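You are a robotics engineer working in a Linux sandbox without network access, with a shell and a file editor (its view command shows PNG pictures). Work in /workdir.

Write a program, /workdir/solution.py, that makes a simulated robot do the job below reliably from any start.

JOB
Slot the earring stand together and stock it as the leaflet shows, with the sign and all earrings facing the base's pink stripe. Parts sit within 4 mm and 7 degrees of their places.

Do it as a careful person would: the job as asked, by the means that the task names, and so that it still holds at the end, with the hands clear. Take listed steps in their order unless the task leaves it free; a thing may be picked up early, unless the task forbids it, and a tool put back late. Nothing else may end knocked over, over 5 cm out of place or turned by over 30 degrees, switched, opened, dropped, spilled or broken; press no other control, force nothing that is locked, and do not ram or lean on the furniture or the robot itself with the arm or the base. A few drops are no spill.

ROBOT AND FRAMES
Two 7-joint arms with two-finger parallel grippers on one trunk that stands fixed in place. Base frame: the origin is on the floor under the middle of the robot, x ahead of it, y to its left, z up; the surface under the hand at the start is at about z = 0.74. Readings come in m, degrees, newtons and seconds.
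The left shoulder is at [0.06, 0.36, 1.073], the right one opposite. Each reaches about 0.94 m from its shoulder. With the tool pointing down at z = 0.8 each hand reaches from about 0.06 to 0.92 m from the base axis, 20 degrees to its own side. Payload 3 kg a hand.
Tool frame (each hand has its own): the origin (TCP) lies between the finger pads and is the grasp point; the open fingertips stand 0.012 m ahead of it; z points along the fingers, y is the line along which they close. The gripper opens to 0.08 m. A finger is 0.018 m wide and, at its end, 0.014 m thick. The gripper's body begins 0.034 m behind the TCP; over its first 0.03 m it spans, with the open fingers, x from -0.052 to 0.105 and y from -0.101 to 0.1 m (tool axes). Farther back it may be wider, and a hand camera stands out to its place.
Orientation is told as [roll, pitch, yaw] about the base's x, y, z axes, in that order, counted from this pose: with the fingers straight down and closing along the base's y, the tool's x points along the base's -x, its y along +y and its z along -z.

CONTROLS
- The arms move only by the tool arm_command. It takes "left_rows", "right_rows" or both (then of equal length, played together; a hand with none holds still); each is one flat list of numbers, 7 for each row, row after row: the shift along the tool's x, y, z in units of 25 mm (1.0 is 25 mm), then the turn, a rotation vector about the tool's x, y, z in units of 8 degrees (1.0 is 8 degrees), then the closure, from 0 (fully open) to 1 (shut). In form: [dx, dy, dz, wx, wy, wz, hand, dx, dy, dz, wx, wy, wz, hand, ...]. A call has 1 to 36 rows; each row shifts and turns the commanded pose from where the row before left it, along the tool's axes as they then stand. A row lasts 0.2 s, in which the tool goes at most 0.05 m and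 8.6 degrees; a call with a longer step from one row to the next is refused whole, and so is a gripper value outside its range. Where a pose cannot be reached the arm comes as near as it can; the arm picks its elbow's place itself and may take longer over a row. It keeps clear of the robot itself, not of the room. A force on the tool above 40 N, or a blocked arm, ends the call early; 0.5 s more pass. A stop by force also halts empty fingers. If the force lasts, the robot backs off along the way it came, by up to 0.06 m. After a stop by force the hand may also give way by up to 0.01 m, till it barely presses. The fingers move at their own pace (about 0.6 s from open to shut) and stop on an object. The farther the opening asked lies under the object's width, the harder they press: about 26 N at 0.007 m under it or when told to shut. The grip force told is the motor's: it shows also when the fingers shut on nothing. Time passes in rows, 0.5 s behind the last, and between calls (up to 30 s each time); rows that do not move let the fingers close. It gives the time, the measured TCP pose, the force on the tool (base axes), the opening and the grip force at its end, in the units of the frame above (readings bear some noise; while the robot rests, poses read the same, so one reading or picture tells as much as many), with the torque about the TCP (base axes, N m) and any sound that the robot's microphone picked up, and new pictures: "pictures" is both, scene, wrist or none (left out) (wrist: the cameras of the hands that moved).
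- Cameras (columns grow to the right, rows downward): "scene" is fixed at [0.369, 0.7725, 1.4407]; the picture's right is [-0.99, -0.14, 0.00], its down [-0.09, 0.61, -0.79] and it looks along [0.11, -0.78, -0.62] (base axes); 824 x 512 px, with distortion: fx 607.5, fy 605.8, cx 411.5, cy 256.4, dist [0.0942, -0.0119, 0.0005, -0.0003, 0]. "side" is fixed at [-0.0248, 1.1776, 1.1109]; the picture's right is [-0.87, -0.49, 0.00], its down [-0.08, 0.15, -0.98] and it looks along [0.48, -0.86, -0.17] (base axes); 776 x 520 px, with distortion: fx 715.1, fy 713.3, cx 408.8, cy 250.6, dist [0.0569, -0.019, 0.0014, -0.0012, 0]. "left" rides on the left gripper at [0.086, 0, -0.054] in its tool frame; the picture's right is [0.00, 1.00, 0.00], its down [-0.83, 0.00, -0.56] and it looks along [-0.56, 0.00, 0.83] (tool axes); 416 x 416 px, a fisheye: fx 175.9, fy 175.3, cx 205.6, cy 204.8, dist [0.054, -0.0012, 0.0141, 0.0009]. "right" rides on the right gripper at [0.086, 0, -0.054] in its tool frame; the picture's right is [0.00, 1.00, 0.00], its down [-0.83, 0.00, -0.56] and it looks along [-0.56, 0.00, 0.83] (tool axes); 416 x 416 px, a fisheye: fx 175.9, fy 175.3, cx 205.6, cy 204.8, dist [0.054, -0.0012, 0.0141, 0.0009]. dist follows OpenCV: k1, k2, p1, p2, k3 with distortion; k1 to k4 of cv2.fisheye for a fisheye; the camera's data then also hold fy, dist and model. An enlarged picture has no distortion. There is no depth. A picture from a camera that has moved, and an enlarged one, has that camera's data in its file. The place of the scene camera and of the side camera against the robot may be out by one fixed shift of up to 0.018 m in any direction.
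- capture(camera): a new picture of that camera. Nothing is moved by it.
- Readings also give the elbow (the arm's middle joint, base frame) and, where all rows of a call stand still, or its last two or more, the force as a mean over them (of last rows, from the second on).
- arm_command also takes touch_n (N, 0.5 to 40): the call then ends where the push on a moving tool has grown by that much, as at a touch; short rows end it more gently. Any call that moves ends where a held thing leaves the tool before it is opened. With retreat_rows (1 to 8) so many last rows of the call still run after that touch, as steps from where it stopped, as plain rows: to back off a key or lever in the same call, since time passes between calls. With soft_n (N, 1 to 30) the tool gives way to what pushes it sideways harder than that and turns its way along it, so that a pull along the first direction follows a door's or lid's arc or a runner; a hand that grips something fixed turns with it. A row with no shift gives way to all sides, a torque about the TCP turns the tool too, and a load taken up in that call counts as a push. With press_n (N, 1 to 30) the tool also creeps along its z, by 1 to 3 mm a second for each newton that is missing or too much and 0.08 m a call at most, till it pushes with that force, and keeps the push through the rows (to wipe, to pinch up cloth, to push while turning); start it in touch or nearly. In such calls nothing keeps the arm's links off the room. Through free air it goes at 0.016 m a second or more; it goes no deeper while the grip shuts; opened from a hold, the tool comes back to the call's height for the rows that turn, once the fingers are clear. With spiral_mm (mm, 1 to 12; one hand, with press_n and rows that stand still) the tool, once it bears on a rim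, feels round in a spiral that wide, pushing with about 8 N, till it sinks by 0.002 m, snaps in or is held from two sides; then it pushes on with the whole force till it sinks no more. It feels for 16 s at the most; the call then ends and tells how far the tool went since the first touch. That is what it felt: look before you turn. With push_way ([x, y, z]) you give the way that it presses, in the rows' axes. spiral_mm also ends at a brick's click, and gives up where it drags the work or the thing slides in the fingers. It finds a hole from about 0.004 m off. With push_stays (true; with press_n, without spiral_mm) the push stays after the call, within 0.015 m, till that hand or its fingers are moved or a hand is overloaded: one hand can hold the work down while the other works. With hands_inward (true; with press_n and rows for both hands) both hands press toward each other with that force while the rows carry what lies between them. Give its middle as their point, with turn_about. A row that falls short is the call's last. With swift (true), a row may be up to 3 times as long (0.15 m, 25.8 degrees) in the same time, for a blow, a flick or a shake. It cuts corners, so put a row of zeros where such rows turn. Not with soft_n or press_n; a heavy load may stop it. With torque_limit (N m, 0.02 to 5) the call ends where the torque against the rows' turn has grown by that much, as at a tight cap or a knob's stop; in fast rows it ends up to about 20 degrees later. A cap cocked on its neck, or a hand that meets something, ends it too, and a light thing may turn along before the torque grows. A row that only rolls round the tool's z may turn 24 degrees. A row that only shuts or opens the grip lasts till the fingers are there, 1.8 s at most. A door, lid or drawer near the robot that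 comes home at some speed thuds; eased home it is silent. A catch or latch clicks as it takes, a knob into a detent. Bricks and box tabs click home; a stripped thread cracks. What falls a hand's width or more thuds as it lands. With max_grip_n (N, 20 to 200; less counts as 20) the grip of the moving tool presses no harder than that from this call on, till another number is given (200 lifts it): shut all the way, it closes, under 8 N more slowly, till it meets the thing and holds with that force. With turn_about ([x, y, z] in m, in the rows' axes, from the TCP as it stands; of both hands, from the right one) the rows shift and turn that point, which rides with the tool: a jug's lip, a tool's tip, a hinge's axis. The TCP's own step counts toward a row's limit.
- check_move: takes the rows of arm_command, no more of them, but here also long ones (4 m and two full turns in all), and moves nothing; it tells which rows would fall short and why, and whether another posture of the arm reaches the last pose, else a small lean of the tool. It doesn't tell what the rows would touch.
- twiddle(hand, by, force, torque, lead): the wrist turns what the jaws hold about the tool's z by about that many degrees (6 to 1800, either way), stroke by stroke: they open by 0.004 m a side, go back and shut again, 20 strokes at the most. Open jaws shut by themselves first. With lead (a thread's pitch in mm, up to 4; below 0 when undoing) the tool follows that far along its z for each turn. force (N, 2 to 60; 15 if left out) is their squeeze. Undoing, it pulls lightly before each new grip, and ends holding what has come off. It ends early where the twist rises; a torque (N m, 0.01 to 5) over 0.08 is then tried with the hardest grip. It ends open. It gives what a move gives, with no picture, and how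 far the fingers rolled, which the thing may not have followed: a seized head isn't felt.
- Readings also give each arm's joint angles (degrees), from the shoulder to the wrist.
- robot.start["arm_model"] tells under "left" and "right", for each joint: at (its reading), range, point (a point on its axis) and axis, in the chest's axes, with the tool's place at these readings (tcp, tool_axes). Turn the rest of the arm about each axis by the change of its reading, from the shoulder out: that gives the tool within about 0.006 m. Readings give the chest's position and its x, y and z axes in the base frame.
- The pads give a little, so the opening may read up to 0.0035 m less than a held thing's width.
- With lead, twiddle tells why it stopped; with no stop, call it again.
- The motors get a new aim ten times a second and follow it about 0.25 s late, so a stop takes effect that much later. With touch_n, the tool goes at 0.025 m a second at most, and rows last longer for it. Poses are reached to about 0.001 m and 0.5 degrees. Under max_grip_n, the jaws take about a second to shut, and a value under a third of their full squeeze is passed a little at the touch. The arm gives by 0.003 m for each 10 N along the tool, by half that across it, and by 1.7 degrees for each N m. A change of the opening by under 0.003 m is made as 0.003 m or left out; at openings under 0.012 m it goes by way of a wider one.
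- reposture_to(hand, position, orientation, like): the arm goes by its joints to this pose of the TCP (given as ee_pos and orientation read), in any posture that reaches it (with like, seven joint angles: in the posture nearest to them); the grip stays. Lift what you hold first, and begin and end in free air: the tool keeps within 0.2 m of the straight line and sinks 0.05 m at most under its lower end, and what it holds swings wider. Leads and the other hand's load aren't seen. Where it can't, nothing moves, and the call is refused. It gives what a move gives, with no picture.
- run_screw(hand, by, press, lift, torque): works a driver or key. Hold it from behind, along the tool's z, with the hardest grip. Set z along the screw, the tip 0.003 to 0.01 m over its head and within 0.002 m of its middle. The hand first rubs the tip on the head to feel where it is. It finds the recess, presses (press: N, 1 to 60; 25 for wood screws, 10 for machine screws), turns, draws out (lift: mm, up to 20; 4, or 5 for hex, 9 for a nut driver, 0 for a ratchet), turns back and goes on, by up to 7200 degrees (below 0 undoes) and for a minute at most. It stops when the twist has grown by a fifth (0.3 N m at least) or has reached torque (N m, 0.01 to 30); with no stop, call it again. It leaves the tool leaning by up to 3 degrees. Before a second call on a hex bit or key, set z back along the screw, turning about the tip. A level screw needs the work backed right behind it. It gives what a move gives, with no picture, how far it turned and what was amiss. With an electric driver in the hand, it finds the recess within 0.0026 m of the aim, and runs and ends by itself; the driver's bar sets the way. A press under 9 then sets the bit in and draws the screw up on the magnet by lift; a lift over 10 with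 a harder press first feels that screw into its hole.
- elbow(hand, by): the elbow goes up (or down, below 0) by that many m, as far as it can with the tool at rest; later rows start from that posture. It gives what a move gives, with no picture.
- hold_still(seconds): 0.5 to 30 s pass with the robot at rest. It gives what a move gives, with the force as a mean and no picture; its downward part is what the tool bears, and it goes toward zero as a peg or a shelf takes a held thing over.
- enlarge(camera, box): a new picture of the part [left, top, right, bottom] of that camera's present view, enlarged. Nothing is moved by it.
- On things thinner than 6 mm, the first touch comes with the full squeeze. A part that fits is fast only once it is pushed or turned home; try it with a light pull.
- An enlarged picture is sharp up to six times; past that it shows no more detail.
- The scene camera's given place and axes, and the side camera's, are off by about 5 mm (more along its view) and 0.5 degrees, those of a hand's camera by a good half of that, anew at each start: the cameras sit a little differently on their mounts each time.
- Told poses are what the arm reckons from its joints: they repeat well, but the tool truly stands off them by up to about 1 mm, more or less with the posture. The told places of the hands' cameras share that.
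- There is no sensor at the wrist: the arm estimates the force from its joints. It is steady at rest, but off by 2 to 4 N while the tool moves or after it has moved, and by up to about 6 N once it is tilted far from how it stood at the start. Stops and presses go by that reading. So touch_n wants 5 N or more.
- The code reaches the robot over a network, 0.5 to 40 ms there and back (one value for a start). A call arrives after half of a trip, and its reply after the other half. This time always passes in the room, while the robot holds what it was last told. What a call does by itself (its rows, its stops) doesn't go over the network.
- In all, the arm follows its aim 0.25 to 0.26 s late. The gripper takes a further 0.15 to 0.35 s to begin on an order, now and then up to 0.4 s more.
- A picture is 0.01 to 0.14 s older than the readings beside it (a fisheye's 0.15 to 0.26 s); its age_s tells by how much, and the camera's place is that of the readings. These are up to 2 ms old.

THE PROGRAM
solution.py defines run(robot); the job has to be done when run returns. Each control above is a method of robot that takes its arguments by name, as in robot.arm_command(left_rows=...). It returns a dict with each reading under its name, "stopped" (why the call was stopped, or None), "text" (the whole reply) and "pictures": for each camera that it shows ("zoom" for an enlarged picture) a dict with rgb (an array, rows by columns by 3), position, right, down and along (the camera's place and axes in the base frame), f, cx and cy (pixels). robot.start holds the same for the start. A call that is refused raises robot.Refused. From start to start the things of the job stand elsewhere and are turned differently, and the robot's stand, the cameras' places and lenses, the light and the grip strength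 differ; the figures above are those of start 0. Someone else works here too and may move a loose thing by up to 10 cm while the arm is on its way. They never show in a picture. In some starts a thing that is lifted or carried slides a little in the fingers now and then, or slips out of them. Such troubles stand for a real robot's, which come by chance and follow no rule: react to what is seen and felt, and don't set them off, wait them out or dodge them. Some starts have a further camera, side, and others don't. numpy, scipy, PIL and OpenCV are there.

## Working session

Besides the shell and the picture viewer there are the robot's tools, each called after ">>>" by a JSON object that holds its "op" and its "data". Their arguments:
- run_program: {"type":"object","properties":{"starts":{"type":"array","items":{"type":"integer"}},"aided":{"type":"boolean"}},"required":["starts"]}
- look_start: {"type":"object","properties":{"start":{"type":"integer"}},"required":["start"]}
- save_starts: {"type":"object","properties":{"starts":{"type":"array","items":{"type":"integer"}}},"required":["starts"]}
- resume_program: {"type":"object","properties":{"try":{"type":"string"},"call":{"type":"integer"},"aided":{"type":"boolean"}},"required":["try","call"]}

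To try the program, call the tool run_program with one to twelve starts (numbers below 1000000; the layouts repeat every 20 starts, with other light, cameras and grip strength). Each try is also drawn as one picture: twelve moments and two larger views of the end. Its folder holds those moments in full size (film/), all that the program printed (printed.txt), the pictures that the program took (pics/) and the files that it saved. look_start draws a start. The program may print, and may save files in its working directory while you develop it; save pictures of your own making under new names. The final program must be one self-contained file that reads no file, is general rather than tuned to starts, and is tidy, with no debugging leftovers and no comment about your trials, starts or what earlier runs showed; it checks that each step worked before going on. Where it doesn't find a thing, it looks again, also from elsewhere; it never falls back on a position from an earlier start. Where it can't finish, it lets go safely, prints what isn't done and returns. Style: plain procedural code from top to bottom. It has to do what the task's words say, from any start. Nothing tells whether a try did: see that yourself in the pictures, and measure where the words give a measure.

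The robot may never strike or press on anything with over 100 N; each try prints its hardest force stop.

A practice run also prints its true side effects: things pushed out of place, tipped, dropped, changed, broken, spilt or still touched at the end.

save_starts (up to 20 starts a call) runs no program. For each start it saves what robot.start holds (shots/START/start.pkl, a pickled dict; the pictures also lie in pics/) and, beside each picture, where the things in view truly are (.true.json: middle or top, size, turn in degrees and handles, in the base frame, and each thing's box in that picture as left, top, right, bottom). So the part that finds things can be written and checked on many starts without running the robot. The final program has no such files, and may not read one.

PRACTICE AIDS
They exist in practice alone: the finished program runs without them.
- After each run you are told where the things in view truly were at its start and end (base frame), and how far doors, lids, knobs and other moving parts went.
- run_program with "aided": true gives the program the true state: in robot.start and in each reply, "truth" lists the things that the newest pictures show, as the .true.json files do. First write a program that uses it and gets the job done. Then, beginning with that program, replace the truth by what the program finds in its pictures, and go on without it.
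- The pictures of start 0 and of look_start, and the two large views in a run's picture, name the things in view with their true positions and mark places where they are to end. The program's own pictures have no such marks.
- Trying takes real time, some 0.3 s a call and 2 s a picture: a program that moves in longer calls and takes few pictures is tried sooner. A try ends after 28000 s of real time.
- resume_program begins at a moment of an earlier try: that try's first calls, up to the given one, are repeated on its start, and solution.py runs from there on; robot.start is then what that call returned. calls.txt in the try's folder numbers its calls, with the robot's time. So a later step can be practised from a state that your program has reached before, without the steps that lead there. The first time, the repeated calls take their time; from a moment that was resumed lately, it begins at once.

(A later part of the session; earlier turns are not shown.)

```bash
cd /workdir; mkdir -p my; cat > my/summ.py <<'E'
import pickle, json, glob, os
import numpy as np, cv2
ims=[]
for s in range(20):
    d=pickle.load(open(f'shots/{s}/start.pkl','rb'))
    th={}
    for f in glob.glob(f'shots/{s}/pics/*.true.json'):
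        for t in json.load(open(f))['things']:
            th[(t['name'],tuple(t['centre']))]=t
    print('START',s,list(d['pictures']),'L',d['left_ee_pos'],d['left_orientation'],'R',d['right_ee_pos'],d['right_orientation'],'chest',d['chest position'],'scene',d['pictures']['scene']['position'],d['pictures']['scene']['rgb'].shape, d['pictures']['left']['rgb'].shape,d['pictures']['left']['f'])
    for k,t in sorted(th.items()):
        if 'display' in t['name']: print('      ',t['name'][:6],t['centre'][:2],t['yaw'],t['tilt'],end=';')
        else: print('\n   ',t['name'],t['centre'],t['size'],t['yaw'],t['foot_top_z'],end='')
    print()
    ims.append(cv2.resize(d['pictures']['scene']['rgb'],(618,384)))
for k in range(0,20,9):
    g=ims[k:k+9]
    while len(g)<9: g.append(np.zeros_like(g[0]))
    m=np.vstack([np.hstack(g[i*3:i*3+3]) for i in range(3)])
    cv2.imwrite(f'my/scenes{k}.png',m[...,::-1])
E
python3 my/summ.py
```

```text
START 0 ['scene', 'right', 'left', 'side'] L [0.6612, 0.2095, 1.0285] [0.0, 0.0, 0.0] R [0.4655, -0.3795, 0.986] [0.0, 0.0, 0.0] chest [0.0, -0.0001, 1.0729] scene [0.369  0.7725 1.4407] (512, 824, 3) (416, 416, 3) 175.9

    card rail [0.368, 0.175, 0.761] [0.21, 0.026, 0.015] -82.0 [0.754, 0.769]
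    card rail [0.422, 0.183, 0.761] [0.21, 0.026, 0.015] -82.0 [0.754, 0.769]
    card rail [0.477, 0.191, 0.761] [0.21, 0.026, 0.015] -82.0 [0.754, 0.769]
    header sign [0.531, 0.199, 0.77] [0.2, 0.004, 0.052] -82.0 [0.744, 0.796]       purple [0.429, -0.332] -89.0 2;       purple [0.48, -0.386] -89.0 2;       purple [0.528, -0.276] -89.0 2;
    stand base [0.489, -0.088, 0.75] [0.22, 0.18, 0.02] -88.0 [0.74, 0.76]
    stepped side [0.489, -0.438, 0.839] [0.006, 0.15, 0.187] -89.0 [0.746, 0.933]
    stepped side [0.49, -0.488, 0.839] [0.006, 0.15, 0.187] -89.0 [0.746, 0.933]       teal d [0.428, -0.277] -89.0 2;       teal d [0.479, -0.331] -89.0 2;       teal d [0.53, -0.385] -89.0 2;       yellow [0.43, -0.387] -89.0 2;       yellow [0.478, -0.276] -89.0 2;       yellow [0.529, -0.331] -89.0 2;
START 1 ['scene', 'right', 'left', 'side'] L [0.5883, 0.1677, 1.0328] [0.0, 0.0, 0.1] R [0.6106, -0.2835, 1.0085] [0.0, 0.0, 0.0] chest [-0.0001, -0.0001, 1.0732] scene [0.2661 0.6793 1.532 ] (512, 824, 3) (416, 416, 3) 175.9

    card rail [0.374, 0.256, 0.761] [0.21, 0.026, 0.015] -98.0 [0.754, 0.769]
    card rail [0.428, 0.248, 0.761] [0.21, 0.026, 0.015] -98.0 [0.754, 0.769]
    card rail [0.483, 0.241, 0.761] [0.21, 0.026, 0.015] -98.0 [0.754, 0.769]
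    header sign [0.537, 0.233, 0.77] [0.2, 0.004, 0.052] -98.0 [0.744, 0.796]       purple [0.415, -0.29] -85.0 2;       purple [0.47, -0.341] -85.0 2;       purple [0.51, -0.226] -85.0 2;
    stand base [0.501, -0.047, 0.75] [0.22, 0.18, 0.02] -96.0 [0.74, 0.76]
    stepped side [0.483, -0.392, 0.839] [0.006, 0.15, 0.187] -85.0 [0.746, 0.933]
    stepped side [0.487, -0.441, 0.839] [0.006, 0.15, 0.187] -85.0 [0.746, 0.933]       teal d [0.41, -0.236] -85.0 2;       teal d [0.465, -0.286] -85.0 2;       teal d [0.52, -0.336] -85.0 2;       yellow [0.42, -0.345] -85.0 2;       yellow [0.46, -0.231] -85.0 2;       yellow [0.515, -0.281] -85.0 2;
START 2 ['scene', 'right', 'left', 'side'] L [0.4829, 0.2091, 1.0487] [0.0, 0.0, 0.0] R [0.5999, -0.2885, 0.9983] [0.0, 0.0, 0.0] chest [-0.0002, -0.0001, 1.0728] scene [0.0957 0.9765 1.7013] (512, 824, 3) (416, 416, 3) 175.9

    card rail [0.353, 0.261, 0.761] [0.21, 0.026, 0.015] -82.0 [0.754, 0.769]
    card rail [0.407, 0.269, 0.761] [0.21, 0.026, 0.015] -82.0 [0.754, 0.769]
    card rail [0.464, 0.251, 0.761] [0.21, 0.026, 0.015] 99.0 [0.754, 0.769]
    header sign [0.516, 0.284, 0.77] [0.2, 0.004, 0.052] -82.0 [0.744, 0.796]       purple [0.389, -0.296] -81.0 2;       purple [0.448, -0.342] -81.0 2;       purple [0.479, -0.225] -81.0 2;
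    stand base [0.402, -0.028, 0.75] [0.22, 0.18, 0.02] -75.0 [0.74, 0.76]
    stepped side [0.464, -0.392, 0.839] [0.006, 0.15, 0.187] -81.0 [0.746, 0.933]
    stepped side [0.472, -0.441, 0.839] [0.006, 0.15, 0.187] -81.0 [0.746, 0.933]       teal d [0.38, -0.241] -81.0 2;       teal d [0.439, -0.287] -81.0 2;       teal d [0.497, -0.333] -81.0 2;       yellow [0.398, -0.35] -81.0 2;       yellow [0.43, -0.233] -81.0 2;       yellow [0.488, -0.279] -81.0 2;
START 3 ['scene', 'right', 'left', 'side'] L [0.6814, 0.1592, 1.0654] [0.0, 0.0, 0.0] R [0.5674, -0.2891, 1.0341] [0.0, 0.0, 0.0] chest [-0.0001, -0.0, 1.0729] scene [0.6361 0.9052 1.7246] (512, 824, 3) (416, 416, 3) 175.9

    card rail [0.318, 0.225, 0.761] [0.21, 0.026, 0.015] -85.0 [0.754, 0.769]
    card rail [0.373, 0.23, 0.761] [0.21, 0.026, 0.015] -85.0 [0.754, 0.769]
    card rail [0.428, 0.235, 0.761] [0.21, 0.026, 0.015] -85.0 [0.754, 0.769]
    header sign [0.482, 0.241, 0.77] [0.2, 0.004, 0.052] -85.0 [0.744, 0.796]       purple [0.369, -0.295] -82.0 2;       purple [0.426, -0.343] -82.0 2;       purple [0.46, -0.227] -82.0 2;
    stand base [0.391, -0.006, 0.75] [0.22, 0.18, 0.02] 178.0 [0.74, 0.76]
    stepped side [0.441, -0.393, 0.839] [0.006, 0.15, 0.187] -82.0 [0.746, 0.933]
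    stepped side [0.447, -0.443, 0.839] [0.006, 0.15, 0.187] -82.0 [0.746, 0.933]       teal d [0.361, -0.241] -82.0 2;       teal d [0.418, -0.288] -82.0 2;       teal d [0.475, -0.336] -82.0 2;       yellow [0.376, -0.35] -82.0 2;       yellow [0.411, -0.234] -82.0 2;       yellow [0.468, -0.282] -82.0 2;
START 4 ['scene', 'right', 'left', 'side'] L [0.5928, 0.1764, 1.0439] [0.0, 0.0, 0.0] R [0.5156, -0.2696, 1.0307] [0.0, 0.0, 0.0] chest [0.0001, 0.0, 1.073] scene [0.9531 0.5729 1.4754] (512, 824, 3) (416, 416, 3) 175.9

    card rail [0.523, 0.229, 0.761] [0.21, 0.026, 0.015] -97.0 [0.754, 0.769]
    card rail [0.577, 0.189, 0.761] [0.21, 0.026, 0.015] 79.0 [0.754, 0.769]
    card rail [0.632, 0.215, 0.761] [0.21, 0.026, 0.015] -97.0 [0.754, 0.769]
    header sign [0.687, 0.209, 0.77] [0.2, 0.004, 0.052] -97.0 [0.744, 0.796]       purple [0.581, -0.28] -90.0 2;       purple [0.631, -0.335] -90.0 2;       purple [0.681, -0.225] -90.0 2;
    stand base [0.59, -0.049, 0.75] [0.22, 0.18, 0.02] 168.0 [0.74, 0.76]
    stepped side [0.639, -0.437, 0.839] [0.006, 0.15, 0.187] -90.0 [0.746, 0.933]
    stepped side [0.639, -0.387, 0.839] [0.006, 0.15, 0.187] -90.0 [0.746, 0.933]       teal d [0.581, -0.225] -90.0 2;       teal d [0.631, -0.28] -90.0 2;       teal d [0.681, -0.335] -90.0 2;       yellow [0.581, -0.335] -90.0 2;       yellow [0.631, -0.225] -90.0 2;       yellow [0.681, -0.28] -90.0 2;
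START 5 ['scene', 'right', 'left', 'side'] L [0.5316, 0.1821, 1.0189] [0.0, 0.0, 0.1] R [0.5306, -0.316, 1.0206] [-0.1, -0.1, 0.0] chest [0.0001, -0.0, 1.0731] scene [ 0.9683 -0.5525  1.5693] (512, 824, 3) (416, 416, 3) 175.9

    card rail [0.511, 0.262, 0.761] [0.21, 0.026, 0.015] 55.0 [0.754, 0.769]
    card rail [0.585, 0.24, 0.761] [0.21, 0.026, 0.015] -105.0 [0.754, 0.769]
    card rail [0.651, 0.243, 0.761] [0.21, 0.026, 0.015] -98.0 [0.754, 0.769]
    header sign [0.691, 0.212, 0.77] [0.2, 0.004, 0.052] -105.0 [0.744, 0.796]       purple [0.575, -0.279] -91.0 2;       purple [0.624, -0.335] -91.0 2;       purple [0.676, -0.226] -91.0 2;
    stand base [0.632, -0.039, 0.75] [0.22, 0.18, 0.02] -88.0 [0.74, 0.76]
    stepped side [0.63, -0.437, 0.839] [0.006, 0.15, 0.187] -91.0 [0.746, 0.933]
    stepped side [0.631, -0.387, 0.839] [0.006, 0.15, 0.187] -91.0 [0.746, 0.933]       teal d [0.576, -0.224] -91.0 2;       teal d [0.625, -0.28] -91.0 2;       teal d [0.674, -0.336] -91.0 2;       yellow [0.574, -0.334] -91.0 2;       yellow [0.626, -0.225] -91.0 2;       yellow [0.675, -0.281] -91.0 2;
START 6 ['scene', 'right', 'left', 'side'] L [0.4067, 0.0566, 1.0552] [0.0, 0.0, 0.1] R [0.4519, -0.2969, 1.0072] [-0.1, 0.0, 0.1] chest [-0.0001, -0.0001, 1.0729] scene [0.0247 0.6081 1.3672] (512, 824, 3) (416, 416, 3) 175.9

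    card rail [0.35, 0.145, 0.761] [0.21, 0.026, 0.015] -81.0 [0.754, 0.769]
    card rail [0.404, 0.154, 0.761] [0.21, 0.026, 0.015] -81.0 [0.754, 0.769]
    card rail [0.459, 0.163, 0.761] [0.21, 0.026, 0.015] -81.0 [0.754, 0.769]
    header sign [0.513, 0.171, 0.77] [0.2, 0.004, 0.052] -81.0 [0.744, 0.796]       purple [0.366, -0.375] -93.0 2;       purple [0.413, -0.433] -93.0 2;       purple [0.469, -0.325] -93.0 2;
    stand base [0.442, -0.106, 0.75] [0.22, 0.18, 0.02] -91.0 [0.74, 0.76]
    stepped side [0.416, -0.535, 0.839] [0.006, 0.15, 0.187] -93.0 [0.746, 0.933]
    stepped side [0.418, -0.485, 0.839] [0.006, 0.15, 0.187] -93.0 [0.746, 0.933]       teal d [0.369, -0.32] -93.0 2;       teal d [0.416, -0.378] -93.0 2;       teal d [0.463, -0.435] -93.0 2;       yellow [0.363, -0.43] -93.0 2;       yellow [0.419, -0.323] -93.0 2;       yellow [0.466, -0.38] -93.0 2;
START 7 ['scene', 'right', 'left', 'side'] L [0.4928, 0.1898, 1.0319] [-0.1, 0.1, 0.1] R [0.5683, -0.234, 0.9848] [0.0, 0.0, 0.1] chest [-0.0001, 0.0002, 1.0731] scene [0.2713 0.7229 1.5975] (512, 824, 3) (416, 416, 3) 175.9

    card rail [0.313, 0.245, 0.757] [0.21, 0.026, 0.015] 88.0 [0.74, 0.775]
    card rail [0.406, 0.291, 0.761] [0.21, 0.026, 0.015] -85.0 [0.754, 0.769]
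    card rail [0.461, 0.296, 0.761] [0.21, 0.026, 0.015] -85.0 [0.754, 0.769]
    header sign [0.515, 0.301, 0.77] [0.2, 0.004, 0.052] -85.0 [0.744, 0.796]       purple [0.381, -0.23] -90.0 2;       purple [0.431, -0.285] -90.0 2;       purple [0.481, -0.175] -90.0 2;
    stand base [0.415, 0.006, 0.75] [0.22, 0.18, 0.02] -92.0 [0.74, 0.76]
    stepped side [0.439, -0.387, 0.839] [0.006, 0.15, 0.187] -90.0 [0.746, 0.933]
    stepped side [0.439, -0.337, 0.839] [0.006, 0.15, 0.187] -90.0 [0.746, 0.933]       teal d [0.381, -0.175] -90.0 2;       teal d [0.431, -0.23] -90.0 2;       teal d [0.481, -0.285] -90.0 2;       yellow [0.381, -0.285] -90.0 2;       yellow [0.431, -0.175] -90.0 2;       yellow [0.481, -0.23] -90.0 2;
START 8 ['scene', 'right', 'left', 'side'] L [0.6415, 0.1269, 1.0428] [0.1, 0.1, 0.0] R [0.449, -0.3319, 1.0857] [0.0, 0.1, 0.0] chest [-0.0, 0.0, 1.073] scene [-0.1868  0.711   1.7628] (512, 824, 3) (416, 416, 3) 175.9

    card rail [0.329, 0.214, 0.761] [0.21, 0.026, 0.015] -96.0 [0.754, 0.769]
    card rail [0.384, 0.208, 0.761] [0.21, 0.026, 0.015] -96.0 [0.754, 0.769]
    card rail [0.439, 0.202, 0.761] [0.21, 0.026, 0.015] -96.0 [0.754, 0.769]
    header sign [0.493, 0.196, 0.77] [0.2, 0.004, 0.052] -96.0 [0.744, 0.796]       purple [0.35, -0.335] -85.0 2;       purple [0.404, -0.385] -85.0 2;       purple [0.445, -0.272] -85.0 2;
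    stand base [0.435, -0.08, 0.75] [0.22, 0.18, 0.02] -96.0 [0.74, 0.76]
    stepped side [0.417, -0.437, 0.839] [0.006, 0.15, 0.187] -85.0 [0.746, 0.933]
    stepped side [0.421, -0.486, 0.839] [0.006, 0.15, 0.187] -85.0 [0.746, 0.933]       teal d [0.345, -0.28] -85.0 2;       teal d [0.4, -0.331] -85.0 2;       teal d [0.454, -0.381] -85.0 2;       yellow [0.354, -0.39] -85.0 2;       yellow [0.395, -0.276] -85.0 2;       yellow [0.449, -0.326] -85.0 2;
START 9 ['scene', 'right', 'left', 'side'] L [0.6671, 0.152, 1.0792] [0.0, 0.0, 0.0] R [0.5313, -0.2837, 1.0383] [0.0, 0.0, 0.1] chest [-0.0, -0.0002, 1.0728] scene [0.3587 0.704  1.4732] (512, 824, 3) (416, 416, 3) 175.9

    card rail [0.34, 0.242, 0.761] [0.21, 0.026, 0.015] -95.0 [0.754, 0.769]
    card rail [0.395, 0.237, 0.761] [0.21, 0.026, 0.015] -95.0 [0.754, 0.769]
    card rail [0.45, 0.231, 0.761] [0.21, 0.026, 0.015] -95.0 [0.754, 0.769]
    header sign [0.504, 0.226, 0.77] [0.2, 0.004, 0.052] -95.0 [0.744, 0.796]       purple [0.381, -0.281] -87.0 2;       purple [0.434, -0.334] -87.0 2;       purple [0.479, -0.222] -87.0 2;
    stand base [0.425, -0.032, 0.75] [0.22, 0.18, 0.02] -97.0 [0.74, 0.76]
    stepped side [0.444, -0.386, 0.839] [0.006, 0.15, 0.187] -87.0 [0.746, 0.933]
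    stepped side [0.446, -0.435, 0.839] [0.006, 0.15, 0.187] -87.0 [0.746, 0.933]       teal d [0.379, -0.226] -87.0 2;       teal d [0.431, -0.279] -87.0 2;       teal d [0.484, -0.332] -87.0 2;       yellow [0.384, -0.336] -87.0 2;       yellow [0.429, -0.224] -87.0 2;       yellow [0.481, -0.277] -87.0 2;
START 10 ['scene', 'right', 'left', 'side'] L [0.5943, 0.3641, 1.0176] [0.0, 0.0, 0.0] R [0.514, -0.1943, 0.985] [0.0, 0.0, 0.0] chest [-0.0, -0.0001, 1.0728] scene [0.0101 0.7801 1.3789] (512, 824, 3) (416, 416, 3) 175.9

    card rail [0.382, 0.347, 0.761] [0.21, 0.026, 0.015] -103.0 [0.754, 0.769]
    card rail [0.436, 0.335, 0.761] [0.21, 0.026, 0.015] -103.0 [0.754, 0.769]
    card rail [0.489, 0.323, 0.761] [0.21, 0.026, 0.015] -103.0 [0.754, 0.769]
    header sign [0.543, 0.311, 0.77] [0.2, 0.004, 0.052] -103.0 [0.744, 0.796]       purple [0.441, -0.186] -86.0 2;       purple [0.495, -0.237] -86.0 2;       purple [0.536, -0.124] -86.0 2;
    stand base [0.499, 0.052, 0.75] [0.22, 0.18, 0.02] -84.0 [0.74, 0.76]
    stepped side [0.507, -0.288, 0.839] [0.006, 0.15, 0.187] -86.0 [0.746, 0.933]
    stepped side [0.511, -0.338, 0.839] [0.006, 0.15, 0.187] -86.0 [0.746, 0.933]       teal d [0.437, -0.131] -86.0 2;       teal d [0.491, -0.182] -86.0 2;       teal d [0.545, -0.233] -86.0 2;       yellow [0.445, -0.241] -86.0 2;       yellow [0.487, -0.128] -86.0 2;       yellow [0.541, -0.179] -86.0 2;
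START 11 ['scene', 'right', 'left', 'side'] L [0.537, 0.327, 1.0238] [0.0, 0.0, 0.0] R [0.5721, -0.1541, 1.0549] [0.0, 0.1, -0.1] chest [-0.0001, -0.0001, 1.0727] scene [0.1226 0.845  1.4001] (512, 824, 3) (416, 416, 3) 175.9

    card rail [0.36, 0.376, 0.759] [0.21, 0.026, 0.015] 68.0 [0.74, 0.779]
    card rail [0.458, 0.331, 0.761] [0.21, 0.026, 0.015] -87.0 [0.754, 0.769]
    card rail [0.501, 0.369, 0.761] [0.21, 0.026, 0.015] 89.0 [0.754, 0.769]
    header sign [0.568, 0.336, 0.77] [0.2, 0.004, 0.052] -87.0 [0.744, 0.796]       purple [0.47, -0.175] -94.0 2;       purple [0.516, -0.234] -94.0 2;       purple [0.574, -0.127] -94.0 2;
    stand base [0.486, 0.058, 0.75] [0.22, 0.18, 0.02] 96.0 [0.74, 0.76]
    stepped side [0.517, -0.336, 0.839] [0.006, 0.15, 0.187] -94.0 [0.746, 0.933]
    stepped side [0.521, -0.286, 0.839] [0.006, 0.15, 0.187] -94.0 [0.746, 0.933]       teal d [0.474, -0.12] -94.0 2;       teal d [0.52, -0.179] -94.0 2;       teal d [0.566, -0.237] -94.0 2;       yellow [0.467, -0.23] -94.0 2;       yellow [0.524, -0.124] -94.0 2;       yellow [0.57, -0.182] -94.0 2;
START 12 ['scene', 'right', 'left', 'side'] L [0.4895, 0.2008, 0.9928] [-0.1, 0.0, 0.2] R [0.4838, -0.2897, 0.9972] [-0.1, -0.1, 0.0] chest [-0.0, -0.0, 1.0731] scene [0.8453 0.5094 1.6075] (512, 824, 3) (416, 416, 3) 175.9

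    card rail [0.541, 0.245, 0.761] [0.21, 0.026, 0.015] -97.0 [0.754, 0.769]
    card rail [0.595, 0.239, 0.761] [0.21, 0.026, 0.015] -97.0 [0.754, 0.769]
    card rail [0.65, 0.232, 0.761] [0.21, 0.026, 0.015] -97.0 [0.754, 0.769]
    header sign [0.704, 0.225, 0.77] [0.2, 0.004, 0.052] -97.0 [0.744, 0.796]       purple [0.583, -0.281] -90.0 2;       purple [0.633, -0.336] -90.0 2;       purple [0.683, -0.226] -90.0 2;
    stand base [0.646, -0.055, 0.75] [0.22, 0.18, 0.02] -84.0 [0.74, 0.76]
    stepped side [0.642, -0.438, 0.839] [0.006, 0.15, 0.187] -90.0 [0.746, 0.933]
    stepped side [0.642, -0.388, 0.839] [0.006, 0.15, 0.187] -90.0 [0.746, 0.933]       teal d [0.583, -0.226] -90.0 2;       teal d [0.633, -0.281] -90.0 2;       teal d [0.683, -0.336] -90.0 2;       yellow [0.583, -0.336] -90.0 2;       yellow [0.633, -0.226] -90.0 2;       yellow [0.683, -0.281] -90.0 2;
START 13 ['scene', 'right', 'left', 'side'] L [0.577, 0.1951, 1.0777] [0.0, 0.0, 0.0] R [0.5518, -0.3785, 1.0199] [0.0, 0.1, 0.0] chest [0.0, 0.0003, 1.0731] scene [0.3581 0.6405 1.5353] (512, 824, 3) (416, 416, 3) 175.9

    card rail [0.471, 0.154, 0.759] [0.21, 0.026, 0.015] 111.0 [0.74, 0.778]
    card rail [0.553, 0.216, 0.761] [0.21, 0.026, 0.015] -79.0 [0.754, 0.769]
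    card rail [0.627, 0.208, 0.761] [0.21, 0.026, 0.015] -74.0 [0.754, 0.769]
    header sign [0.662, 0.236, 0.77] [0.2, 0.004, 0.052] -79.0 [0.744, 0.796]       purple [0.531, -0.33] -90.0 2;       purple [0.581, -0.385] -90.0 2;       purple [0.631, -0.275] -90.0 2;
    stand base [0.514, -0.08, 0.75] [0.22, 0.18, 0.02] -4.0 [0.74, 0.76]
    stepped side [0.589, -0.487, 0.839] [0.006, 0.15, 0.187] -90.0 [0.746, 0.933]
    stepped side [0.589, -0.437, 0.839] [0.006, 0.15, 0.187] -90.0 [0.746, 0.933]       teal d [0.531, -0.275] -90.0 2;       teal d [0.581, -0.33] -90.0 2;       teal d [0.631, -0.385] -90.0 2;       yellow [0.531, -0.385] -90.0 2;       yellow [0.581, -0.275] -90.0 2;       yellow [0.631, -0.33] -90.0 2;
START 14 ['scene', 'right', 'left', 'side'] L [0.52, 0.2427, 1.0017] [0.0, 0.0, 0.1] R [0.6401, -0.2409, 1.0566] [0.0, 0.0, 0.1] chest [-0.0, -0.0, 1.0729] scene [0.8542 0.4078 1.6493] (512, 824, 3) (416, 416, 3) 175.9

    card rail [0.421, 0.363, 0.761] [0.21, 0.026, 0.015] 91.0 [0.754, 0.769]
    card rail [0.465, 0.279, 0.761] [0.21, 0.026, 0.015] -95.0 [0.754, 0.769]
    card rail [0.518, 0.239, 0.761] [0.21, 0.026, 0.015] -87.0 [0.754, 0.769]
    header sign [0.575, 0.27, 0.77] [0.2, 0.004, 0.052] -95.0 [0.744, 0.796]       purple [0.501, -0.238] -86.0 2;       purple [0.555, -0.289] -86.0 2;       purple [0.597, -0.176] -86.0 2;
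    stand base [0.532, -0.006, 0.75] [0.22, 0.18, 0.02] -93.0 [0.74, 0.76]
    stepped side [0.566, -0.34, 0.839] [0.006, 0.15, 0.187] -86.0 [0.746, 0.933]
    stepped side [0.57, -0.39, 0.839] [0.006, 0.15, 0.187] -86.0 [0.746, 0.933]       teal d [0.497, -0.183] -86.0 2;       teal d [0.551, -0.234] -86.0 2;       teal d [0.605, -0.286] -86.0 2;       yellow [0.505, -0.292] -86.0 2;       yellow [0.547, -0.179] -86.0 2;       yellow [0.601, -0.231] -86.0 2;
START 15 ['scene', 'right', 'left', 'side'] L [0.556, 0.3288, 1.0095] [0.0, 0.0, 0.0] R [0.66, -0.1612, 1.0635] [0.0, 0.0, 0.0] chest [0.0, -0.0001, 1.073] scene [0.1277 0.735  1.4305] (512, 824, 3) (416, 416, 3) 175.9

    card rail [0.374, 0.335, 0.761] [0.21, 0.026, 0.015] -81.0 [0.754, 0.769]
    card rail [0.422, 0.4, 0.761] [0.21, 0.026, 0.015] -87.0 [0.754, 0.769]
    card rail [0.483, 0.352, 0.761] [0.21, 0.026, 0.015] -81.0 [0.754, 0.769]
    header sign [0.537, 0.36, 0.77] [0.2, 0.004, 0.052] -81.0 [0.744, 0.796]       purple [0.431, -0.18] -90.0 2;       purple [0.481, -0.235] -90.0 2;       purple [0.531, -0.125] -90.0 2;
    stand base [0.415, 0.079, 0.75] [0.22, 0.18, 0.02] 175.0 [0.74, 0.76]
    stepped side [0.489, -0.337, 0.839] [0.006, 0.15, 0.187] -90.0 [0.746, 0.933]
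    stepped side [0.489, -0.287, 0.839] [0.006, 0.15, 0.187] -90.0 [0.746, 0.933]       teal d [0.431, -0.125] -90.0 2;       teal d [0.481, -0.18] -90.0 2;       teal d [0.531, -0.235] -90.0 2;       yellow [0.431, -0.235] -90.0 2;       yellow [0.481, -0.125] -90.0 2;       yellow [0.531, -0.18] -90.0 2;
START 16 ['scene', 'right', 'left', 'side'] L [0.634, 0.2286, 1.0005] [0.0, 0.0, 0.0] R [0.2622, -0.5923, 1.0146] [0.0, 0.0, 0.0] chest [0.0001, 0.0, 1.073] scene [0.9748 0.9194 1.7802] (512, 824, 3) (416, 416, 3) 175.9

    card rail [0.573, 0.295, 0.761] [0.21, 0.026, 0.015] -99.0 [0.754, 0.769]
    card rail [0.639, 0.229, 0.761] [0.21, 0.026, 0.015] -107.0 [0.754, 0.769]
    card rail [0.691, 0.213, 0.761] [0.21, 0.026, 0.015] -107.0 [0.754, 0.769]
    header sign [0.744, 0.198, 0.77] [0.2, 0.004, 0.052] -107.0 [0.744, 0.796]       purple [0.66, -0.336] -85.0 2;       purple [0.715, -0.386] -85.0 2;       purple [0.755, -0.271] -85.0 2;
    stand base [0.668, -0.083, 0.75] [0.22, 0.18, 0.02] -92.0 [0.74, 0.76]
    stepped side [0.728, -0.437, 0.839] [0.006, 0.15, 0.187] -85.0 [0.746, 0.933]
    stepped side [0.733, -0.486, 0.839] [0.006, 0.15, 0.187] -85.0 [0.746, 0.933]       teal d [0.655, -0.281] -85.0 2;       teal d [0.71, -0.331] -85.0 2;       teal d [0.765, -0.381] -85.0 2;       yellow [0.665, -0.39] -85.0 2;       yellow [0.705, -0.276] -85.0 2;       yellow [0.76, -0.326] -85.0 2;
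START 17 ['scene', 'right', 'left', 'side'] L [0.5631, 0.1468, 1.0911] [0.0, 0.1, 0.0] R [0.5366, -0.3302, 1.0303] [0.0, 0.0, 0.0] chest [0.0, -0.0001, 1.0729] scene [1.064  0.4167 1.5826] (512, 824, 3) (416, 416, 3) 175.9

    card rail [0.521, 0.225, 0.761] [0.21, 0.026, 0.015] -94.0 [0.754, 0.769]
    card rail [0.576, 0.222, 0.761] [0.21, 0.026, 0.015] -94.0 [0.754, 0.769]
    card rail [0.63, 0.218, 0.761] [0.21, 0.026, 0.015] -94.0 [0.754, 0.769]
    header sign [0.685, 0.214, 0.77] [0.2, 0.004, 0.052] -94.0 [0.744, 0.796]       purple [0.604, -0.282] -87.0 2;       purple [0.657, -0.335] -87.0 2;       purple [0.701, -0.222] -87.0 2;
    stand base [0.647, -0.053, 0.75] [0.22, 0.18, 0.02] -90.0 [0.74, 0.76]
    stepped side [0.668, -0.386, 0.839] [0.006, 0.15, 0.187] -87.0 [0.746, 0.933]
    stepped side [0.671, -0.436, 0.839] [0.006, 0.15, 0.187] -87.0 [0.746, 0.933]       teal d [0.601, -0.228] -87.0 2;       teal d [0.654, -0.28] -87.0 2;       teal d [0.707, -0.332] -87.0 2;       yellow [0.607, -0.337] -87.0 2;       yellow [0.651, -0.225] -87.0 2;       yellow [0.704, -0.277] -87.0 2;
START 18 ['scene', 'right', 'left', 'side'] L [0.5539, 0.1463, 1.0303] [0.0, 0.0, 0.0] R [0.5275, -0.3857, 1.0535] [0.0, 0.0, 0.1] chest [-0.0001, -0.0001, 1.073] scene [0.0776 0.5858 1.3713] (512, 824, 3) (416, 416, 3) 175.9

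    card rail [0.354, 0.202, 0.761] [0.21, 0.026, 0.015] -97.0 [0.754, 0.769]
    card rail [0.408, 0.196, 0.761] [0.21, 0.026, 0.015] -97.0 [0.754, 0.769]
    card rail [0.463, 0.19, 0.761] [0.21, 0.026, 0.015] -97.0 [0.754, 0.769]
    header sign [0.517, 0.184, 0.77] [0.2, 0.004, 0.052] -97.0 [0.744, 0.796]       purple [0.372, -0.345] -78.0 2;       purple [0.432, -0.388] -78.0 2;       purple [0.459, -0.271] -78.0 2;
    stand base [0.367, -0.098, 0.75] [0.22, 0.18, 0.02] -88.0 [0.74, 0.76]
    stepped side [0.45, -0.438, 0.839] [0.006, 0.15, 0.187] -78.0 [0.746, 0.933]
    stepped side [0.46, -0.487, 0.839] [0.006, 0.15, 0.187] -78.0 [0.746, 0.933]       teal d [0.361, -0.291] -78.0 2;       teal d [0.421, -0.335] -78.0 2;       teal d [0.48, -0.378] -78.0 2;       yellow [0.383, -0.398] -78.0 2;       yellow [0.41, -0.281] -78.0 2;       yellow [0.47, -0.325] -78.0 2;
START 19 ['scene', 'right', 'left', 'side'] L [0.5354, 0.1555, 1.0805] [0.0, 0.0, 0.0] R [0.2705, -0.5845, 1.0958] [0.1, 0.1, 0.0] chest [-0.0001, -0.0, 1.073] scene [ 0.1711 -0.526   1.777 ] (512, 824, 3) (416, 416, 3) 175.9

    card rail [0.542, 0.253, 0.761] [0.21, 0.026, 0.015] -93.0 [0.754, 0.769]
    card rail [0.597, 0.251, 0.761] [0.21, 0.026, 0.015] -93.0 [0.754, 0.769]
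    card rail [0.671, 0.323, 0.761] [0.21, 0.026, 0.015] 90.0 [0.754, 0.769]
    header sign [0.707, 0.246, 0.77] [0.2, 0.004, 0.052] -93.0 [0.744, 0.796]       purple [0.572, -0.306] -72.0 2;       purple [0.637, -0.343] -72.0 2;       purple [0.651, -0.223] -72.0 2;
    stand base [0.602, -0.033, 0.75] [0.22, 0.18, 0.02] -168.0 [0.74, 0.76]
    stepped side [0.66, -0.39, 0.839] [0.006, 0.15, 0.187] -72.0 [0.746, 0.933]
    stepped side [0.676, -0.438, 0.839] [0.006, 0.15, 0.187] -72.0 [0.746, 0.933]       teal d [0.555, -0.254] -72.0 2;       teal d [0.62, -0.291] -72.0 2;       teal d [0.684, -0.328] -72.0 2;       yellow [0.589, -0.359] -72.0 2;       yellow [0.603, -0.239] -72.0 2;       yellow [0.667, -0.276] -72.0 2;
```

View /workdir/my/scenes0.png

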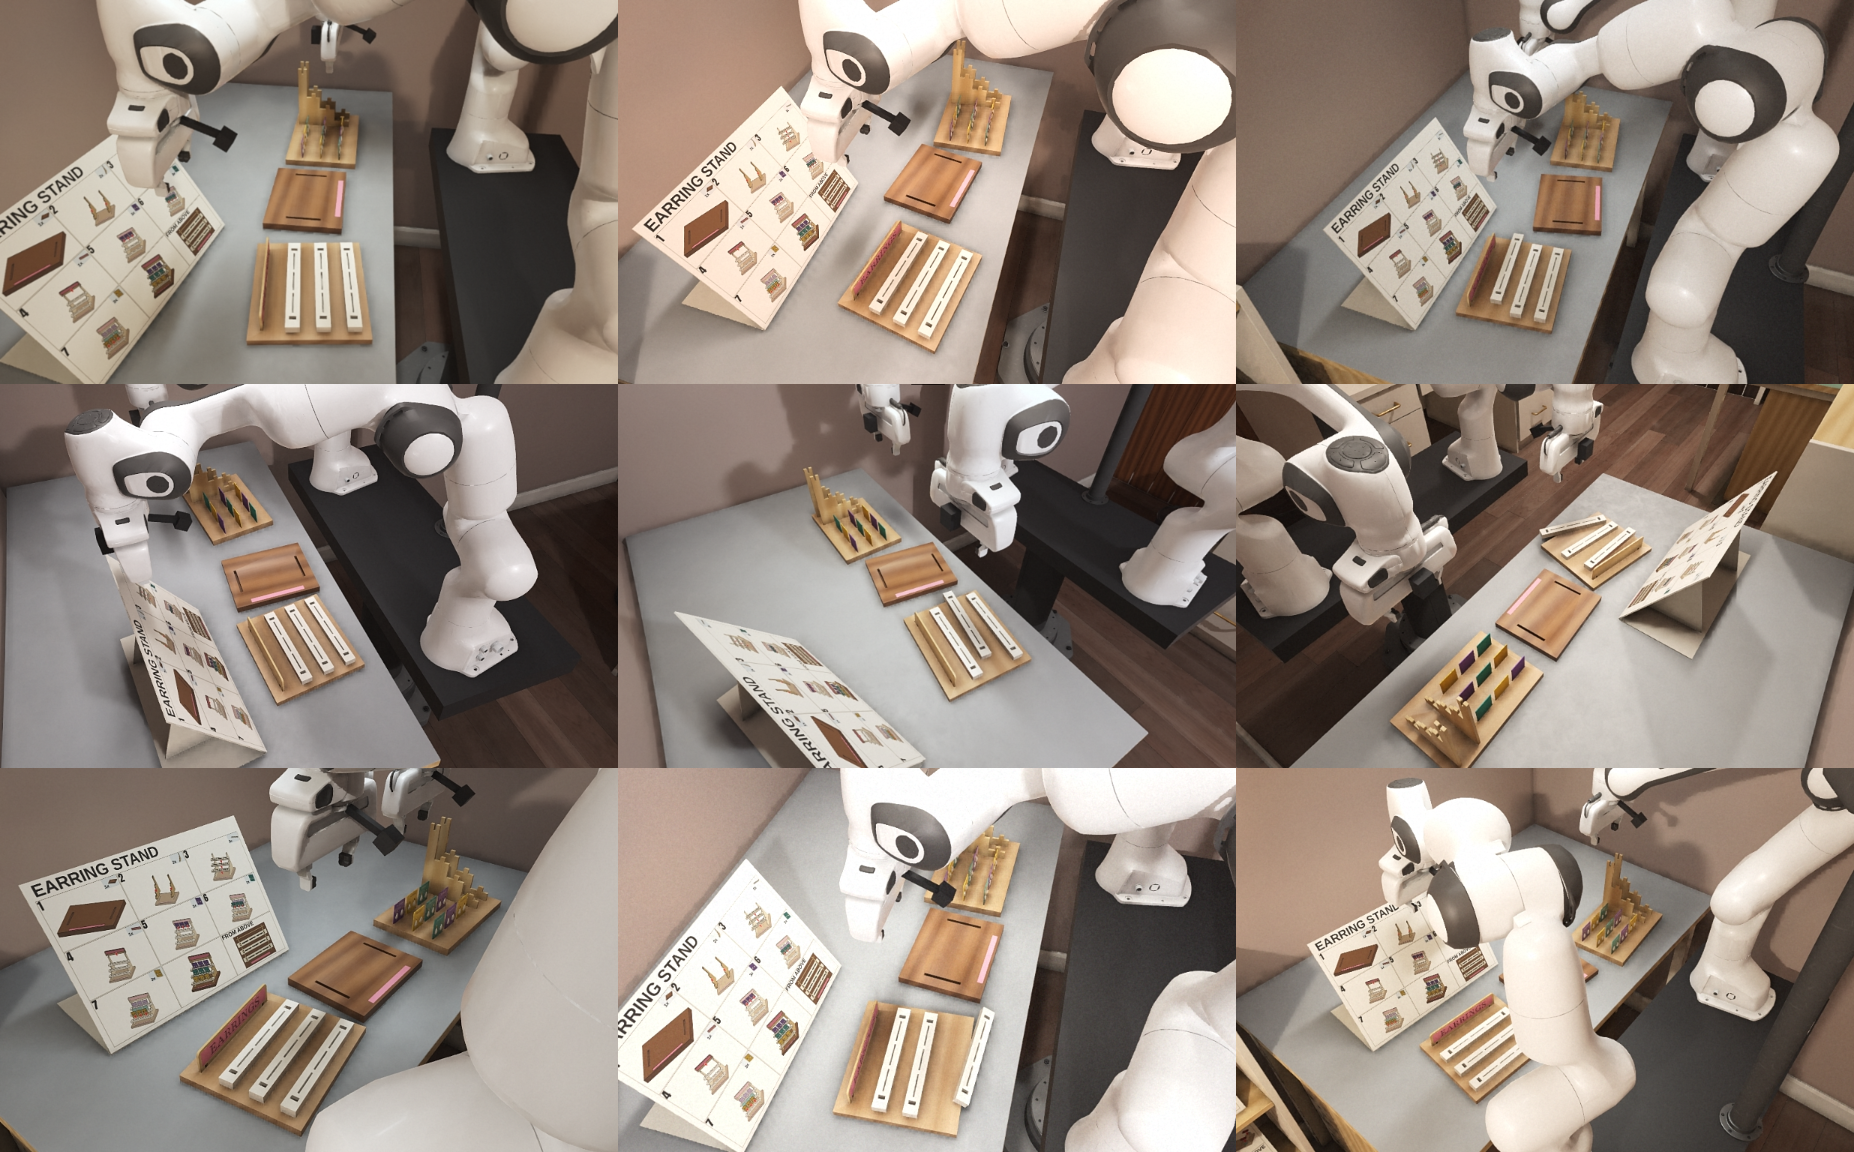

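View /workdir/my/scenes9.png

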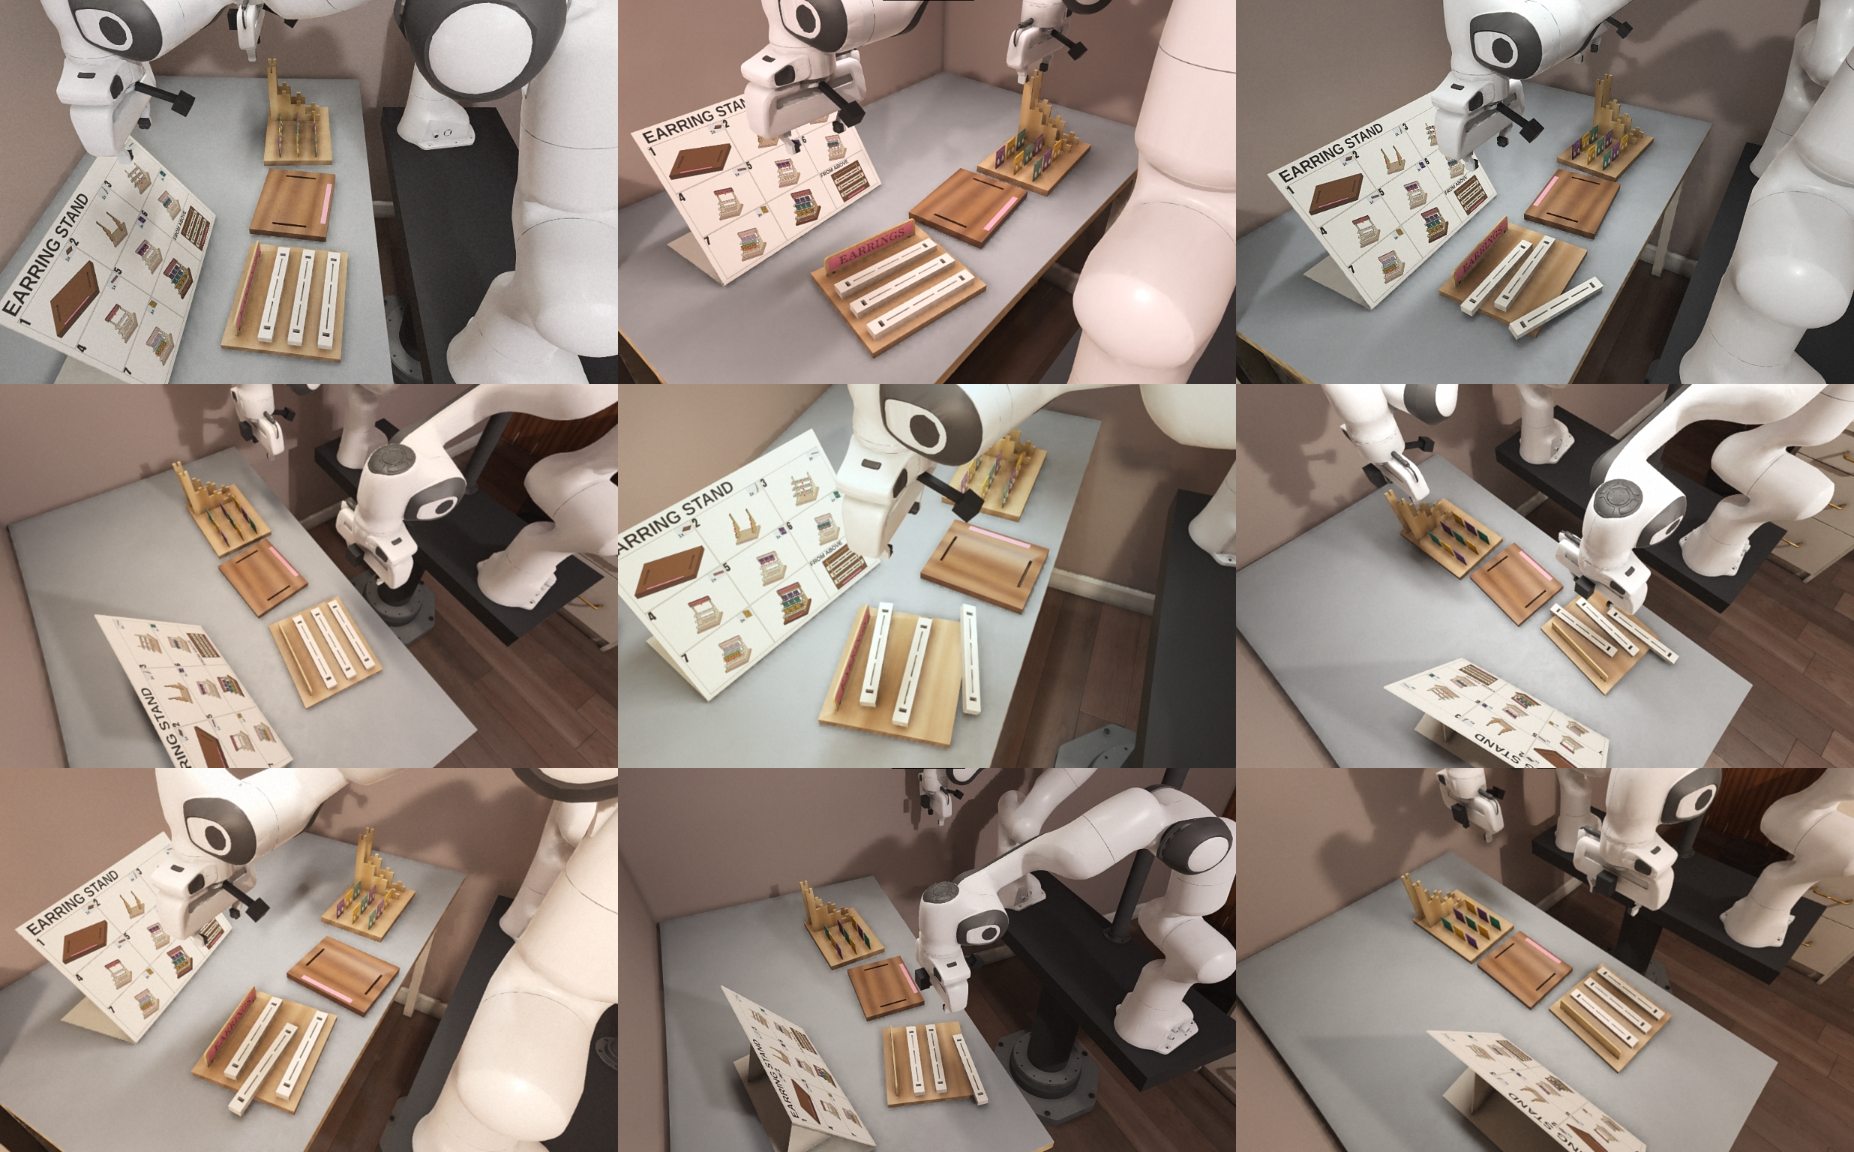

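```bash
cd /workdir; cat > solution.py <<'E'
import numpy as np, pickle
def run(robot):
    out=[]
    def z(cam,box):
        r=robot.enlarge(camera=cam,box=box)
        p=r['pictures']['zoom']
        print(cam,box,{k:(v if k!='rgb' else v.shape) for k,v in p.items()}, r['time'] if 'time' in r else None)
        print(r['text'])
    z('scene',[20,60,400,390])
    for b in ([30,150,170,260],[130,120,270,230],[220,90,360,200],[80,210,220,320],[170,180,310,290],[250,150,390,260],[110,270,250,380],[200,240,340,350],[270,200,410,310]):
        z('scene',b)
    z('scene',[480,50,690,270])
    z('scene',[230,270,500,500])
    z('scene',[370,200,580,350])
    z('right',[100,100,300,300])
    z('left',[100,0,300,200])
E
```

```text
(no output)
```

>>> {"op": "run_program", "data": {"starts": [6], "aided": true}}

```text
start 6: the program ran to its end; ended at 1 s after 15 calls; force stops 0; side effects: none; picture: runs/002_start6/film.png
truly, at the start (base frame, m): stand base middle [0.442, -0.106, 0.75], turned -91.0 degrees; stepped side middle [0.418, -0.485, 0.839], turned -93.0 degrees; stepped side middle [0.416, -0.535, 0.839], turned -93.0 degrees; teal display card middle [0.369, -0.32, 0.777], turned -93.0 degrees; purple display card middle [0.366, -0.375, 0.777], turned -93.0 degrees; yellow display card middle [0.363, -0.43, 0.777], turned -93.0 degrees; yellow display card middle [0.419, -0.323, 0.777], turned -93.0 degrees; teal display card middle [0.416, -0.378, 0.777], turned -93.0 degrees; purple display card middle [0.413, -0.433, 0.777], turned -93.0 degrees; purple display card middle [0.469, -0.325, 0.777], turned -93.0 degrees; yellow display card middle [0.466, -0.38, 0.777], turned -93.0 degrees; teal display card middle [0.463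, -0.435, 0.777], turned -93.0 degrees; card rail middle [0.35, 0.145, 0.761], turned -81.0 degrees; card rail middle [0.404, 0.154, 0.761], turned -81.0 degrees; card rail middle [0.459, 0.163, 0.761], turned -81.0 degrees; header sign middle [0.513, 0.171, 0.77], turned -81.0 degrees
truly, at the end (base frame, m): stand base middle [0.442, -0.106, 0.75], turned -91.0 degrees; stepped side middle [0.418, -0.485, 0.839], turned -93.0 degrees; stepped side middle [0.416, -0.535, 0.839], turned -93.0 degrees; teal display card middle [0.369, -0.32, 0.777], turned -93.0 degrees; purple display card middle [0.366, -0.375, 0.777], turned -93.0 degrees; yellow display card middle [0.363, -0.43, 0.777], turned -93.0 degrees; yellow display card middle [0.419, -0.323, 0.777], turned -93.0 degrees; teal display card middle [0.416, -0.378, 0.777], turned -93.0 degrees; purple display card middle [0.413, -0.433, 0.777], turned -93.0 degrees; purple display card middle [0.469, -0.325, 0.777], turned -93.0 degrees; yellow display card middle [0.466, -0.38, 0.777], turned -93.0 degrees; teal display card middle [0.463, -0.435, 0.777], turned -93.0 degrees; card rail middle [0.35, 0.145, 0.761], turned -81.0 degrees; card rail middle [0.404, 0.154, 0.761], turned -81.0 degrees; card rail middle [0.459, 0.163, 0.761], turned -81.0 degrees; header sign middle [0.513, 0.171, 0.77], turned -81.0 degrees
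-0.5871]), 'f': 3155.6, 'cx': 1476.9, 'cy': -62.5, 'age_s': 0.026, 'rgb': (511, 824, 3)} None
4.67 times; it has an f, cx and cy of its own
scene [200, 240, 340, 350] {'position': array([0.0247, 0.6081, 1.3672]), 'right': array([-0.7986, -0.6018,  0.    ]), 'down': array([-0.3533,  0.4688, -0.8095]), 'along': array([ 0.4872, -0.6465, -0.5871]), 'f': 3141.7, 'cx': 1064.5, 'cy': 76.1, 'age_s': 0.023, 'rgb': (511, 824, 3)} None
4.65 times; it has an f, cx and cy of its own
scene [270, 200, 410, 310] {'position': array([0.0247, 0.6081, 1.3672]), 'right': array([-0.7986, -0.6018,  0.    ]), 'down': array([-0.3533,  0.4688, -0.8095]), 'along': array([ 0.4872, -0.6465, -0.5871]), 'f': 3132.6, 'cx': 741.9, 'cy': 261.9, 'age_s': 0.03, 'rgb': (511, 824, 3)} None
4.63 times; it has an f, cx and cy of its own
scene [480, 50, 690, 270] {'position': array([0.0247, 0.6081, 1.3672]), 'right': array([-0.7986, -0.6018,  0.    ]), 'down': array([-0.3533,  0.4688, -0.8095]), 'along': array([ 0.4872, -0.6465, -0.5871]), 'f': 1579.5, 'cx': 12.0, 'cy': 479.1, 'age_s': 0.037, 'rgb': (511, 824, 3)} None
2.34 times; it has an f, cx and cy of its own
scene [230, 270, 500, 500] {'position': array([0.0247, 0.6081, 1.3672]), 'right': array([-0.7986, -0.6018,  0.    ]), 'down': array([-0.3533,  0.4688, -0.8095]), 'along': array([ 0.4872, -0.6465, -0.5871]), 'f': 1517.4, 'cx': 515.0, 'cy': -30.4, 'age_s': 0.044, 'rgb': (511, 824, 3)} None
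2.24 times; it has an f, cx and cy of its own
scene [370, 200, 580, 350] {'position': array([0.0247, 0.6081, 1.3672]), 'right': array([-0.7986, -0.6018,  0.    ]), 'down': array([-0.3533,  0.4688, -0.8095]), 'along': array([ 0.4872, -0.6465, -0.5871]), 'f': 2300.3, 'cx': 197.5, 'cy': 192.2, 'age_s': 0.017, 'rgb': (511, 824, 3)} None
3.40 times; it has an f, cx and cy of its own
right [100, 100, 300, 300] {'position': array([ 0.366 , -0.2974,  1.0612]), 'right': array([-1.2e-03,  1.0e+00, -8.0e-04]), 'down': array([0.8263, 0.0015, 0.5632]), 'along': array([ 5.632e-01,  1.000e-04, -8.263e-01]), 'f': 294.2, 'cx': 222.0, 'cy': 220.0, 'age_s': 0.249, 'rgb': (416, 416, 3)} None
1.67 times; it has an f, cx and cy of its own
left [100, 0, 300, 200] {'position': array([0.3208, 0.0553, 1.1101]), 'right': array([-3.0e-04,  1.0e+00,  1.2e-03]), 'down': array([ 8.270e-01, -4.000e-04,  5.623e-01]), 'along': array([ 0.5623,  0.0011, -0.827 ]), 'f': 97.0, 'cx': 207.8, 'cy': 207.8, 'age_s': 0.232, 'rgb': (416, 416, 3)} None
0.55 times; it has an f, cx and cy of its own
```

```bash
cd /workdir; ls -R runs/002_start6 | head -80; cat runs/002_start6/calls.txt
```

```text
runs/002_start6:
calls.txt
film
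film.png
pics
printed.txt
solution.py

runs/002_start6/film:
00_0s.png
01_0s.png
02_0s.png
03_0s.png
04_0s.png
05_0s.png
06_1s.png
07_1s.png
08_1s.png
09_1s.png
10_1s.png
11_1s.png

runs/002_start6/pics:
000_left.json
000_left.png
000_right.json
000_right.png
000_scene.json
000_scene.png
000_side.json
000_side.png
001_zoom.json
001_zoom.png
002_zoom.json
002_zoom.png
003_zoom.json
003_zoom.png
004_zoom.json
004_zoom.png
005_zoom.json
005_zoom.png
006_zoom.json
006_zoom.png
007_zoom.json
007_zoom.png
008_zoom.json
008_zoom.png
009_zoom.json
009_zoom.png
010_zoom.json
010_zoom.png
011_zoom.json
011_zoom.png
012_zoom.json
012_zoom.png
013_zoom.json
013_zoom.png
014_zoom.json
014_zoom.png
015_zoom.json
015_zoom.png
1 0.1 s enlarge
2 0.1 s enlarge
3 0.1 s enlarge
4 0.2 s enlarge
5 0.2 s enlarge
6 0.2 s enlarge
7 0.3 s enlarge
8 0.3 s enlarge
9 0.4 s enlarge
10 0.4 s enlarge
11 0.4 s enlarge
12 0.5 s enlarge
13 0.5 s enlarge
14 0.6 s enlarge
15 0.6 s enlarge
```

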